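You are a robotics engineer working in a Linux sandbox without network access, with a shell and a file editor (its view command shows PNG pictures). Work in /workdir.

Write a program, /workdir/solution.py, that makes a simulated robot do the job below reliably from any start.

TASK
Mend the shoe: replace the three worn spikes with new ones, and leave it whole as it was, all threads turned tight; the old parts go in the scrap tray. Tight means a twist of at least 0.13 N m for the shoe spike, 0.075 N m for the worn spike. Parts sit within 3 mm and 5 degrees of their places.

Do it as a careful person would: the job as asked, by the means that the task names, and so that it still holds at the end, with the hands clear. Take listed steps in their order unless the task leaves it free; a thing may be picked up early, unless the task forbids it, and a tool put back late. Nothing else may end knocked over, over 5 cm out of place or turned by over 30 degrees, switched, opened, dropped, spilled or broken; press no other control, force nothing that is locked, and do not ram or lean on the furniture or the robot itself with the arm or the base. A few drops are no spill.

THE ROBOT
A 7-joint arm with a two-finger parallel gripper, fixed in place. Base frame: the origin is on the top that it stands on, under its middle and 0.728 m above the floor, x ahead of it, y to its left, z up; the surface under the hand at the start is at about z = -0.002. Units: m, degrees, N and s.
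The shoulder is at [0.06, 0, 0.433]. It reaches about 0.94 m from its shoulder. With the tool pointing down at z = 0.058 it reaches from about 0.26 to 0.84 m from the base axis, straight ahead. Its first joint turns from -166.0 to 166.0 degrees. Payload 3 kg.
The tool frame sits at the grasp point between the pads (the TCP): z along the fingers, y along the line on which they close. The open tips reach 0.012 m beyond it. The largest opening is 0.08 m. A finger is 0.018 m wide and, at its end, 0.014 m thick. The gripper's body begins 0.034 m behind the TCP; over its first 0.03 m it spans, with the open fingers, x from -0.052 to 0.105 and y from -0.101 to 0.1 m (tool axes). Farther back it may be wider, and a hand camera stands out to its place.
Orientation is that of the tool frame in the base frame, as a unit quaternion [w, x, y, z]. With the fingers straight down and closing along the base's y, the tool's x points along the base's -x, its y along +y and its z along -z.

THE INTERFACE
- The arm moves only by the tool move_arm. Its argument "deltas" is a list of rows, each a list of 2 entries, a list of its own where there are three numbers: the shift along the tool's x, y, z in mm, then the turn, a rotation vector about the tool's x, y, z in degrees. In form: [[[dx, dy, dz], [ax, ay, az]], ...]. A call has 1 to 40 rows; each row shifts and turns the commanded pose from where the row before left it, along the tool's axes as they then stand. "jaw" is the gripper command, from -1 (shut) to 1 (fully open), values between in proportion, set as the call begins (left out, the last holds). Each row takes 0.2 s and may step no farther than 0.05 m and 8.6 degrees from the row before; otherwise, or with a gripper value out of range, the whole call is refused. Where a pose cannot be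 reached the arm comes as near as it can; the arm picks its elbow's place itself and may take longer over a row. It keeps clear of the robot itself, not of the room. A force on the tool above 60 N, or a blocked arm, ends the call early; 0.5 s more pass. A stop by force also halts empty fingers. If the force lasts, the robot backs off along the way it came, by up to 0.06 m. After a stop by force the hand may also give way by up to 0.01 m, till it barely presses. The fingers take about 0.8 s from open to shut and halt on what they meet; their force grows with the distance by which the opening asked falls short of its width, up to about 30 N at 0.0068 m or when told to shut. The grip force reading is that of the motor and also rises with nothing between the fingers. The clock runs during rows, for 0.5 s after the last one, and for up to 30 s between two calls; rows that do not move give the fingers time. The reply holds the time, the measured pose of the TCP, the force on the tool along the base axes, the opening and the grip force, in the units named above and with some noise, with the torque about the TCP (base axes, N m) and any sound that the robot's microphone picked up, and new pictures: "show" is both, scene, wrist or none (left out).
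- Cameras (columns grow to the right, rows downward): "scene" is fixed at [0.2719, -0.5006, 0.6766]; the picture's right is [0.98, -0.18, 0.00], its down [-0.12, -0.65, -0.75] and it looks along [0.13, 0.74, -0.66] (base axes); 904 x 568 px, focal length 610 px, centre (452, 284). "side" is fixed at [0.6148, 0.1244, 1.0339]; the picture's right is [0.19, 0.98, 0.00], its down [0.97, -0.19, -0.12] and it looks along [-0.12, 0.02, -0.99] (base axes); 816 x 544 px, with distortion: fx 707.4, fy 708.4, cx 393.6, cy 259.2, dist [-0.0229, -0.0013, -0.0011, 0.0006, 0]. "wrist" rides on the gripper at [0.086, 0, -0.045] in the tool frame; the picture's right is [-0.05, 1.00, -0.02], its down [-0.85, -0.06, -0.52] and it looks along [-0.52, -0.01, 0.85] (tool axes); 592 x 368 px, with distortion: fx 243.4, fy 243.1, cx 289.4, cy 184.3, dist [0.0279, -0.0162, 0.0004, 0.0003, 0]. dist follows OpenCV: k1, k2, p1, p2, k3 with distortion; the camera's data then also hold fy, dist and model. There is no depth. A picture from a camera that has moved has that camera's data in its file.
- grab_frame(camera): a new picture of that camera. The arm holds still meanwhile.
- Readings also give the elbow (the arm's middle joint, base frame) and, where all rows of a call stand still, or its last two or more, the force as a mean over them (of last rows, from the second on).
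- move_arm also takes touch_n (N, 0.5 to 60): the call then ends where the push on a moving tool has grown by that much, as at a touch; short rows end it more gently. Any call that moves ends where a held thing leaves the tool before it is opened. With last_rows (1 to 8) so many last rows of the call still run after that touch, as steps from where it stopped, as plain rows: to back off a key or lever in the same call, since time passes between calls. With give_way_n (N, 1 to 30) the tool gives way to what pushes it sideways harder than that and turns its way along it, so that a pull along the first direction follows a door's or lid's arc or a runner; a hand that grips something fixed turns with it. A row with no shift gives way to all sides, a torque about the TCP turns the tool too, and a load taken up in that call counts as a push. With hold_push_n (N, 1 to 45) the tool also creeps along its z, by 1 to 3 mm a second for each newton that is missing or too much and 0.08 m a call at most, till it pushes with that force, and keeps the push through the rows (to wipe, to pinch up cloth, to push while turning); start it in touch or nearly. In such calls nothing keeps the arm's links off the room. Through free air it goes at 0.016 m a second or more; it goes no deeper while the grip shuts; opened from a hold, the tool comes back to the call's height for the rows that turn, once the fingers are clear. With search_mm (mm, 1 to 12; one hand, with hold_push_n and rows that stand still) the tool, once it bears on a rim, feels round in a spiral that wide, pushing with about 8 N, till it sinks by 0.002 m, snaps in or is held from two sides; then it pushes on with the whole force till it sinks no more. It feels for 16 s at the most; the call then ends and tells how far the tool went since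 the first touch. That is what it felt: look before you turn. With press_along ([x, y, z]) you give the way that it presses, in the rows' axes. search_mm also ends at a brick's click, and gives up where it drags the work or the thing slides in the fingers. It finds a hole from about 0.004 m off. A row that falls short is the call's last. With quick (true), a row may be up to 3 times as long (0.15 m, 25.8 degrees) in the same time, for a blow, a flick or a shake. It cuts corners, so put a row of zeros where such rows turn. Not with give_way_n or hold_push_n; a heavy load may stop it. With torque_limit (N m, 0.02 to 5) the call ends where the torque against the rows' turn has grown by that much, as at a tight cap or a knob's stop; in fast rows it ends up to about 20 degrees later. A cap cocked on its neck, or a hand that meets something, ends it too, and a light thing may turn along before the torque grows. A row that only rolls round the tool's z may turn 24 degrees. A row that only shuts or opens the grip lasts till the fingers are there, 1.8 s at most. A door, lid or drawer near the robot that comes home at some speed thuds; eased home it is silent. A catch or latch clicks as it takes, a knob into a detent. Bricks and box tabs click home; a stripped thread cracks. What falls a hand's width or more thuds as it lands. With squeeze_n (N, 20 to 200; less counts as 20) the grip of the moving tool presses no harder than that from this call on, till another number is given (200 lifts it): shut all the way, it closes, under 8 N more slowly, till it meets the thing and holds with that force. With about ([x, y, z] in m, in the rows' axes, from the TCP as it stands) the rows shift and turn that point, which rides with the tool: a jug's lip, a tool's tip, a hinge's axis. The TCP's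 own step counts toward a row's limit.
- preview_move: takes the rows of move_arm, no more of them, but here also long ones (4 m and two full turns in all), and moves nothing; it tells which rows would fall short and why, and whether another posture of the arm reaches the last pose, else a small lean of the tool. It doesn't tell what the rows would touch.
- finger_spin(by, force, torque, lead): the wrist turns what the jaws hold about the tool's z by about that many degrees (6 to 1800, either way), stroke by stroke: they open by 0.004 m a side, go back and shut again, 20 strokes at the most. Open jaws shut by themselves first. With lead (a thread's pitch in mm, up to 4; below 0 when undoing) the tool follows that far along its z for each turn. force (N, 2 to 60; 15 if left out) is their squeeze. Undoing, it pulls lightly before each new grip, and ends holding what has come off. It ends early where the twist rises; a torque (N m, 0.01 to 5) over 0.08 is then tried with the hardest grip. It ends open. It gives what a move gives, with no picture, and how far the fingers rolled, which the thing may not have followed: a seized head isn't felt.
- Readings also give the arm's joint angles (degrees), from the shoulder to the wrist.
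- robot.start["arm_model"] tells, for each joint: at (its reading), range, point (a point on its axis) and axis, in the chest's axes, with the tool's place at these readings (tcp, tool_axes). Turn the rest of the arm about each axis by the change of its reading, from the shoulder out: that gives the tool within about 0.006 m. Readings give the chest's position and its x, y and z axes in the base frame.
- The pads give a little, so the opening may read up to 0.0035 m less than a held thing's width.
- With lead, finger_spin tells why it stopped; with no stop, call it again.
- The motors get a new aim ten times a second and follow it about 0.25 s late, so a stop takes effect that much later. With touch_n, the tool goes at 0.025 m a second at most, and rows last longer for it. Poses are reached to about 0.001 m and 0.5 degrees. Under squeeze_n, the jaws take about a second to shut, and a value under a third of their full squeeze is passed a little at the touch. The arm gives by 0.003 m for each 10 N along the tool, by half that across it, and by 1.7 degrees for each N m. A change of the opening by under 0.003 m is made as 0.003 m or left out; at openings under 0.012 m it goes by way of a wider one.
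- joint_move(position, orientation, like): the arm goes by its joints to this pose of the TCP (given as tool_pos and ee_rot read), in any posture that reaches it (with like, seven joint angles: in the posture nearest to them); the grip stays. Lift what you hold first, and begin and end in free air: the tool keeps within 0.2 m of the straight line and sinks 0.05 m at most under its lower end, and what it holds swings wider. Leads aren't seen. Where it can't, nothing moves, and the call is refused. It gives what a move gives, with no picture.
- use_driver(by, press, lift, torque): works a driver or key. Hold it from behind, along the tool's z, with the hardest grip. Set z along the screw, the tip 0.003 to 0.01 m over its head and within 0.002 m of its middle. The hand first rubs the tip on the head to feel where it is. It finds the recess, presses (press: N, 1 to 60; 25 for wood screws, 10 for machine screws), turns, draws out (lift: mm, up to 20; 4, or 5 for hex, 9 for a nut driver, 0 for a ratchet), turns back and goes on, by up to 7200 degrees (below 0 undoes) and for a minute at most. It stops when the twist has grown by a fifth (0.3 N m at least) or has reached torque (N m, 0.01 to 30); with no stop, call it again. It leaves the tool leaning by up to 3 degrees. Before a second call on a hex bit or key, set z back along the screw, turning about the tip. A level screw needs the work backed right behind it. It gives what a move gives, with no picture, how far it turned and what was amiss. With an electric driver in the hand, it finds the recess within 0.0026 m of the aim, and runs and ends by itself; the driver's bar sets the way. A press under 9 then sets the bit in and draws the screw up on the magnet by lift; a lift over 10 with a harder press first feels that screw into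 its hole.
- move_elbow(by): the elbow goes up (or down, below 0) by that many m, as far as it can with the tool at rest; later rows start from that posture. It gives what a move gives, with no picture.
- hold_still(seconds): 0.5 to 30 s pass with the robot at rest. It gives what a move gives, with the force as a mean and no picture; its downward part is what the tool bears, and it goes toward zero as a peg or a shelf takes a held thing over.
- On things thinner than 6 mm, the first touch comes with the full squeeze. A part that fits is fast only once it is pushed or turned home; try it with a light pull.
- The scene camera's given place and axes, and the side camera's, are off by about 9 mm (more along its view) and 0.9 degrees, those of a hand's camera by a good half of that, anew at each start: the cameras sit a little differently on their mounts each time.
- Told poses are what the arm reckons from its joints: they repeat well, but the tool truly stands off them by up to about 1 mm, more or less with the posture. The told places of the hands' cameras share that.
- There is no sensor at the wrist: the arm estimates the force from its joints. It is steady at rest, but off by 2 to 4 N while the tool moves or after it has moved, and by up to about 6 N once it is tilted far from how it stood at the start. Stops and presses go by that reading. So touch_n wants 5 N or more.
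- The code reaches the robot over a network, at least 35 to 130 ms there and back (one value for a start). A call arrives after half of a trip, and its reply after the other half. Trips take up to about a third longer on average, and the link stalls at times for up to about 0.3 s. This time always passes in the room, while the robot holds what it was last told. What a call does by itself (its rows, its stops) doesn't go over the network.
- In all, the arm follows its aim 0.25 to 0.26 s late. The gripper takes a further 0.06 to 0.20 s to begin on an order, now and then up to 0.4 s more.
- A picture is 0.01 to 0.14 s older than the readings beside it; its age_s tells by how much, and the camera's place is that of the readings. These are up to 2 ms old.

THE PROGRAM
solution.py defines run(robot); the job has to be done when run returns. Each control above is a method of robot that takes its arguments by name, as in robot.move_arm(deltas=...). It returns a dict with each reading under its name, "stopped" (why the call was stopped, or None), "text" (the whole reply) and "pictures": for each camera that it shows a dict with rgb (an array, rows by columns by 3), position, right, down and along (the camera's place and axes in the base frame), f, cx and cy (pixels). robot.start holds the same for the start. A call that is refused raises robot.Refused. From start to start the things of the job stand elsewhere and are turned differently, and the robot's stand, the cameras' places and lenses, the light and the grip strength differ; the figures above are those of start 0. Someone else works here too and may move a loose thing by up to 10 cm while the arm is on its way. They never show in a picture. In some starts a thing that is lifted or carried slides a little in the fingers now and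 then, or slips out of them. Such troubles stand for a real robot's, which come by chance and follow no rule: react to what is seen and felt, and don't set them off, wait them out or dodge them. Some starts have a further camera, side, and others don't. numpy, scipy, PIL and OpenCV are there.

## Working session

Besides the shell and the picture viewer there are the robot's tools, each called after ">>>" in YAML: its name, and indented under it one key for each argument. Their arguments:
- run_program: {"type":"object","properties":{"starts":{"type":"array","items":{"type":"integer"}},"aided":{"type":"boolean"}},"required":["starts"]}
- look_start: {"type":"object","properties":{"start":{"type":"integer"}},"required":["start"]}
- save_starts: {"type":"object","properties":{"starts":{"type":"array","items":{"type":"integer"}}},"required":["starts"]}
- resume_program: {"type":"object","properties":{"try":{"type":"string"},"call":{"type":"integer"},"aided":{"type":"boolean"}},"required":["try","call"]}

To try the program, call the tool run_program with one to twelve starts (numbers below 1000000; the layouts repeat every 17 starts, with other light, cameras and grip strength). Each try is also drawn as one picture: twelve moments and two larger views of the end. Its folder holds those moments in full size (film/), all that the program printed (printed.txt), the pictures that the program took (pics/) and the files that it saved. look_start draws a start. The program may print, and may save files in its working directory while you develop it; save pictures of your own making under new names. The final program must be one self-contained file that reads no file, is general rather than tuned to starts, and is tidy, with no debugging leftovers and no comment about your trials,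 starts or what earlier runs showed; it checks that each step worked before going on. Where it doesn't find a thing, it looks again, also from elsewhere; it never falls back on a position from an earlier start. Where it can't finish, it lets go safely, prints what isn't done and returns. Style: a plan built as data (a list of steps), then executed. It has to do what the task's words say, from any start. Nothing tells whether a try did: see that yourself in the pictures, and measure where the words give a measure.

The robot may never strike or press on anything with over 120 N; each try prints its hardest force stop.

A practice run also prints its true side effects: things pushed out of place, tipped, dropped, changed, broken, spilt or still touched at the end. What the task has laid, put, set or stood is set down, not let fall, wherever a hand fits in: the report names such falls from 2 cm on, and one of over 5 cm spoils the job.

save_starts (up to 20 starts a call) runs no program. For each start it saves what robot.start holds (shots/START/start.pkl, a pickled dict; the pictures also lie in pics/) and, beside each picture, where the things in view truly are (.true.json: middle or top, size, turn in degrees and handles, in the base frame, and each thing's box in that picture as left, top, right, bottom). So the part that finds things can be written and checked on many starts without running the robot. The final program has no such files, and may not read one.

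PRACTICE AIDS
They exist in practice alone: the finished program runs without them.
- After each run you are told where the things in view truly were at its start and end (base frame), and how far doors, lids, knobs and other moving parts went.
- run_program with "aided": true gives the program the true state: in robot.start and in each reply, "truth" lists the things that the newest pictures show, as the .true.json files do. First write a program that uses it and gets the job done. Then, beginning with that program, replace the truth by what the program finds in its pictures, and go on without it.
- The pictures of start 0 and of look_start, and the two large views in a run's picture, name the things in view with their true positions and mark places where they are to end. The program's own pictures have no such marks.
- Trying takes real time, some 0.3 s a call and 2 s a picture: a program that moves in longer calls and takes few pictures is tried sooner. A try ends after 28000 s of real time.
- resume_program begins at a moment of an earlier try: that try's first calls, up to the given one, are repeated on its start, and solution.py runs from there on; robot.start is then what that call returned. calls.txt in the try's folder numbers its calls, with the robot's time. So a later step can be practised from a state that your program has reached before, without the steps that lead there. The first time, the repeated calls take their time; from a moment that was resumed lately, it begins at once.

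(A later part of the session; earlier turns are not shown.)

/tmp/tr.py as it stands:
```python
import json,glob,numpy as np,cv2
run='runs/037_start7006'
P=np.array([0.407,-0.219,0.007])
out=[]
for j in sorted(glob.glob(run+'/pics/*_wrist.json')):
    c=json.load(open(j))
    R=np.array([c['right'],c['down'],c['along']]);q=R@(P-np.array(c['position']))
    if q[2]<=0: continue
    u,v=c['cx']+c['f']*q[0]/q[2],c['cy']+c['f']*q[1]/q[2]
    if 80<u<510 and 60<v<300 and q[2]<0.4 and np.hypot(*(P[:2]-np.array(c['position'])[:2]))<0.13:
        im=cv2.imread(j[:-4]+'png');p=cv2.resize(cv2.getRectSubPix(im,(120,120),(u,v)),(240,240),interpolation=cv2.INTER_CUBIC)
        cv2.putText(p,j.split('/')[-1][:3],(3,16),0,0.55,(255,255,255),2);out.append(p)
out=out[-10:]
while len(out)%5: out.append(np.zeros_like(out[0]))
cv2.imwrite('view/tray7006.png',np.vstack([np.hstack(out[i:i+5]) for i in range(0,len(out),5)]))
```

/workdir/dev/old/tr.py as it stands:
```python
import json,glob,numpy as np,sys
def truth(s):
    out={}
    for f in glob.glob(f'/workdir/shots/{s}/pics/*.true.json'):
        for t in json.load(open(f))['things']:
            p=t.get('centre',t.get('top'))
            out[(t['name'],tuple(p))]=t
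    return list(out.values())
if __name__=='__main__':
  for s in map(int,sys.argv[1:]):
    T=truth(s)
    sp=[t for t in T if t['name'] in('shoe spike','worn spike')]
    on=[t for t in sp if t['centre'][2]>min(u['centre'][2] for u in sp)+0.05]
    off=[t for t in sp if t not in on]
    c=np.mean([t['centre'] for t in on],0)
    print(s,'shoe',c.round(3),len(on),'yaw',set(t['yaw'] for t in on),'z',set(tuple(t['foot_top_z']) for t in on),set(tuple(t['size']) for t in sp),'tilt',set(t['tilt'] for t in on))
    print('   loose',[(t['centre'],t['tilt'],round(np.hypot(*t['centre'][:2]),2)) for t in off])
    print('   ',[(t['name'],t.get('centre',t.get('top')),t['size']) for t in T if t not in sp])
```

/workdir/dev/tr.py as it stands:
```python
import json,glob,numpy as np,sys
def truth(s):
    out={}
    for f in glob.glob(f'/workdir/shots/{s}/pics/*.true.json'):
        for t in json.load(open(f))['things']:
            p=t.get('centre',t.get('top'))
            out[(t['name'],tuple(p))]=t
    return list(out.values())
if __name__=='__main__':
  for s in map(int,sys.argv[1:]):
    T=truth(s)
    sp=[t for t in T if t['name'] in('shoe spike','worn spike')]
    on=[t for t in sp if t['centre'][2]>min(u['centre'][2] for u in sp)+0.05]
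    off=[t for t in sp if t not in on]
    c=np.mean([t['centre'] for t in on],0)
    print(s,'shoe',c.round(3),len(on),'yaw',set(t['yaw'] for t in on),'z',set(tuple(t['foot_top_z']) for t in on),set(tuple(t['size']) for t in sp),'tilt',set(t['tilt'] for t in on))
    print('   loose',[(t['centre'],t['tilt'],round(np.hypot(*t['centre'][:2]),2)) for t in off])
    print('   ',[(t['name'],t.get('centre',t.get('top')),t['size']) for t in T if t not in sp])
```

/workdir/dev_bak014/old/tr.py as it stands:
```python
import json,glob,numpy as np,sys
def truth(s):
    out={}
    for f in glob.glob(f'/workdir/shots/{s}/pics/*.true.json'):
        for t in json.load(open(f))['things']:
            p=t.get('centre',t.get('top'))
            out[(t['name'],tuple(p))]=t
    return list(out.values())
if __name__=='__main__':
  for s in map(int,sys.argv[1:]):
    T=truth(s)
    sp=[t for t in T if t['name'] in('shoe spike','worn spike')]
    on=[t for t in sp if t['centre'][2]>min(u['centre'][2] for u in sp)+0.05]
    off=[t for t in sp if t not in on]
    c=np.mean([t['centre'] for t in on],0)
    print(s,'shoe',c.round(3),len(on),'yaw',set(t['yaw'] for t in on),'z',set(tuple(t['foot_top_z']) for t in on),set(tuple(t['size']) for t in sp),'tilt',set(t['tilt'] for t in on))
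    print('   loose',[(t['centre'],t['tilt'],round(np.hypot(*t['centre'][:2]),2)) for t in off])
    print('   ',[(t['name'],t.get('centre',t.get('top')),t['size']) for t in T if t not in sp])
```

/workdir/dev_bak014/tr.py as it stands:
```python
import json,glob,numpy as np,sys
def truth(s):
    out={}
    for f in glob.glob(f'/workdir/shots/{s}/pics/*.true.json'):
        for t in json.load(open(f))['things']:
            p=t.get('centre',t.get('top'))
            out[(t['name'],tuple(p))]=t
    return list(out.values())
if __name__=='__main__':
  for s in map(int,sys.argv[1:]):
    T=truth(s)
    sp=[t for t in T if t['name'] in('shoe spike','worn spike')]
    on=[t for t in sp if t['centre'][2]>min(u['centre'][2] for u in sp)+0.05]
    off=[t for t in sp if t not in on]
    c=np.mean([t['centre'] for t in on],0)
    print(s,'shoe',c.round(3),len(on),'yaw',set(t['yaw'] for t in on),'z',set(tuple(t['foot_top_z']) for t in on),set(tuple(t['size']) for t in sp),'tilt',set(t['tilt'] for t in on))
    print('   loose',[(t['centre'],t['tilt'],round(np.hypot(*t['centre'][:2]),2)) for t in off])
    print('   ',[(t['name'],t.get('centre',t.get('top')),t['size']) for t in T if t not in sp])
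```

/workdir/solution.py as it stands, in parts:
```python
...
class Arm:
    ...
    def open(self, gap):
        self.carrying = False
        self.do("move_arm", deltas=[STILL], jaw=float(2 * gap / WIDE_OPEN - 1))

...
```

View /workdir/runs/048_start9012/film.png

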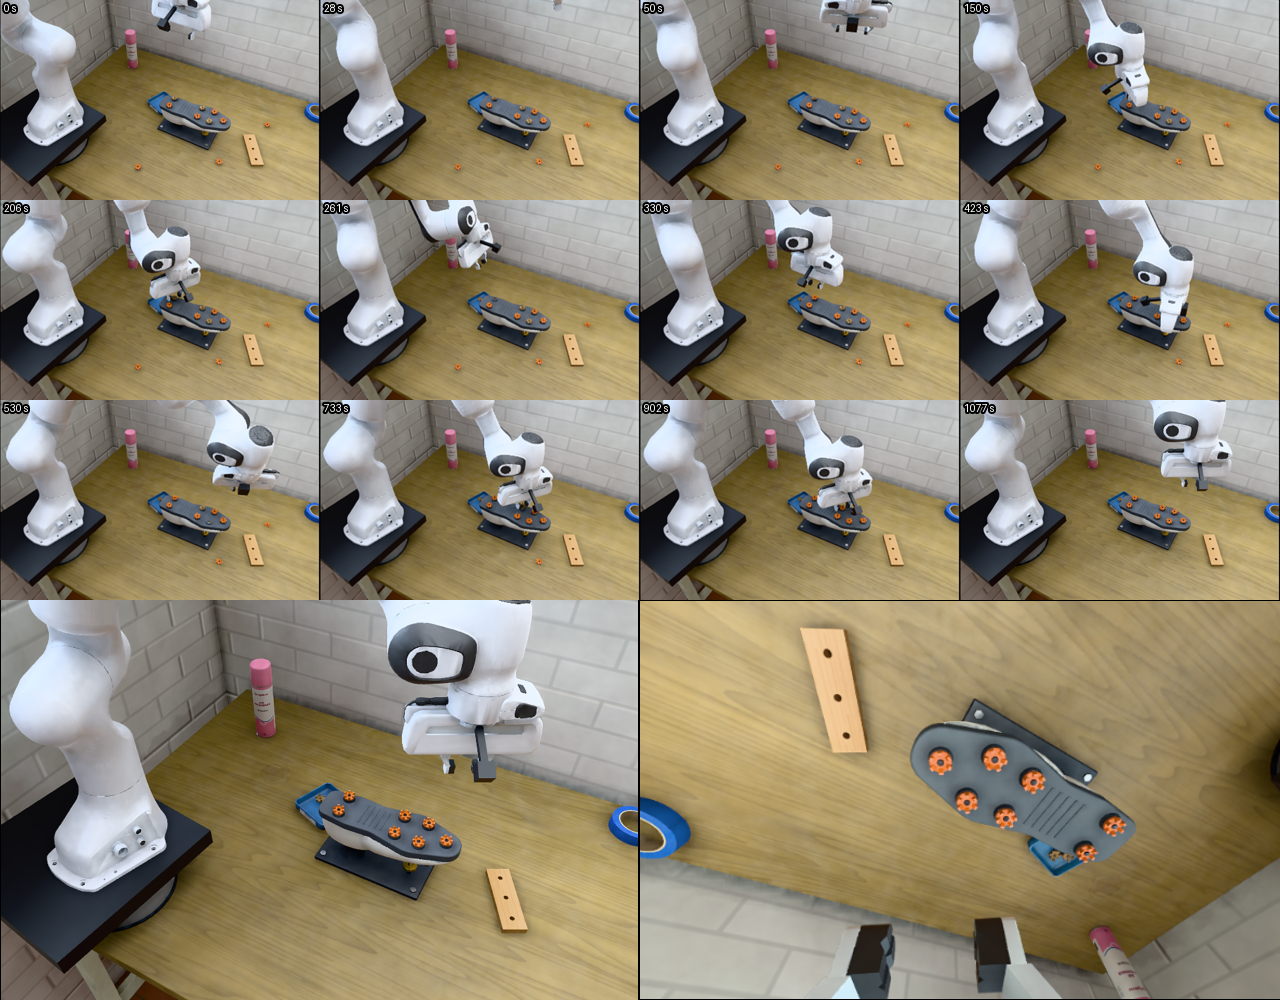

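```bash
cd /workdir; sed -i 's#037_start7006#048_start9012#; s#tray7006#tray9012#' /tmp/tr.py && python /tmp/tr.py; for r in runs/048_*; do echo "$r: $(awk 'NF>4' $r/calls.txt | wc -l) lines with remarks; printed: $(cat $r/printed.txt | tr '\n' '|')"; done; awk 'NF>4' runs/048_start9016/calls.txt | head -5
```

```text
runs/048_start9010: 0 lines with remarks; printed: The shoe is mended.|
runs/048_start9011: 0 lines with remarks; printed: start new spike 3 in its thread: the spike slipped out of the fingers|start new spike 3 in its thread: the spike slipped out of the fingers|The shoe is mended.|
runs/048_start9012: 0 lines with remarks; printed: The shoe is mended.|
runs/048_start9013: 0 lines with remarks; printed: start new spike 1 in its thread: the new spike is not where it was expected|The shoe is mended.|
runs/048_start9015: 0 lines with remarks; printed: start new spike 3 in its thread: the spike slipped out of the fingers|start new spike 3 in its thread: the spike lies where the hand can't get at it|The shoe is mended.|
runs/048_start9016: 0 lines with remarks; printed: The shoe is mended.|
runs/048_start9018: 0 lines with remarks; printed: The shoe is mended.|
runs/048_start9020: 0 lines with remarks; printed: start new spike 1 in its thread: the new spike is not where it was expected|The shoe is mended.|
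runs/048_start9022: 0 lines with remarks; printed: The shoe is mended.|
runs/048_start9023: 0 lines with remarks; printed: start new spike 3 in its thread: the arm did not get to its place (out of reach)|The shoe is mended.|
runs/048_start9024: 0 lines with remarks; printed: The shoe is mended.|
runs/048_start9026: 0 lines with remarks; printed: The shoe is mended.|
```

View /workdir/view/tray9012.png

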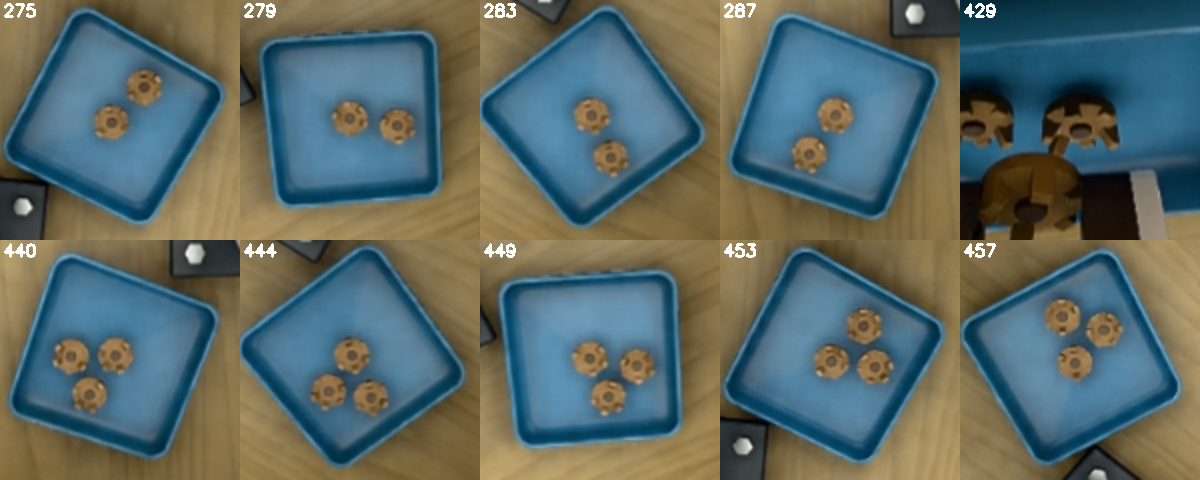

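```bash
cd /workdir; grep -nE '#' solution.py | cut -c1-150; grep -nE '\bopen\(|import |print\(|sleep' solution.py | grep -v 'arm.open\|def open'; python - <<'E'
import ast,re
src=open('/workdir/solution.py').read(); t=ast.parse(src)
names=set()
for n in ast.walk(t):
    if isinstance(n,(ast.FunctionDef,ast.ClassDef)): names.add(n.name)
    if isinstance(n,(ast.Import,ast.ImportFrom)): names|={a.asname or a.name for a in n.names}
for n in t.body:
    if isinstance(n,ast.Assign): names|={m.id for x in n.targets for m in ast.walk(x) if isinstance(m,ast.Name)}
print('unused:',[n for n in names if len(re.findall(r'\b'+n+r'\b',src))<2])
E
md5sum solution.py runs/048_start9026/solution.py
```

```text
65:# ---------------------------------------------------------------- pictures
173:# ---------------------------------------------------------------- spikes from afar
345:# ---------------------------------------------------------------- a new spike from close by
347:# The parts of a new spike in units of its radius, each with 1 where it is orange.
355:# A spike rests on its stem, on stem and rim, on its side or on its lugs.
400:    # A spike has the same outline when mirrored in depth; only from the side of its lugs is the dark button seen.
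432:# ---------------------------------------------------------------- the scrap tray
497:# ---------------------------------------------------------------- what stands in the way
501:# How deep the shoe reaches under its foremost spike, and how it tapers toward the tip.
659:# ---------------------------------------------------------------- the arm
666:# The hand as boxes (x, y and z range in the tool frame): body, rear housing, camera, its stalk, flange (two).
679:# Angles of joints 2, 4, 5 and 6 from which to seek the posture for a pose.
886:    # Planning
1008:    # Moving
1110:# ---------------------------------------------------------------- looking round
1324:# ---------------------------------------------------------------- the work
1326:# Where a spike's middle lies in the tool frame when it is turned in its seat, and when it is carried.
1337:# The kinds of grasp for a loose spike, the surest first. Wide jaws stand off to one side and sweep the spike in.
1381:    # At a seat
1500:    # On the table
1633:# ---------------------------------------------------------------- the plan
1637:# Pictures that show too little to reckon with fail a step like any other trouble.
5:import heapq
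6:from collections import namedtuple
7:from contextlib import suppress
8:from dataclasses import dataclass, replace
9:from functools import cached_property, partial
10:from itertools import chain, combinations, islice, product
12:import cv2
13:import numpy as np
14:from scipy.optimize import least_squares
15:from scipy.spatial import ConvexHull, cKDTree
16:from scipy.spatial.transform import Rotation
17:from scipy.special import expit
1663:            print(f"{step.label}: {trouble}")
1673:        print("Not done: no spike was replaced.")
1681:    print("Not done: " + "; ".join(step.label for step in undone) if undone else "The shoe is mended.")
unused: ['run']
5483e8af534bcca33684200358eb63e2  solution.py
5483e8af534bcca33684200358eb63e2  runs/048_start9026/solution.py
```

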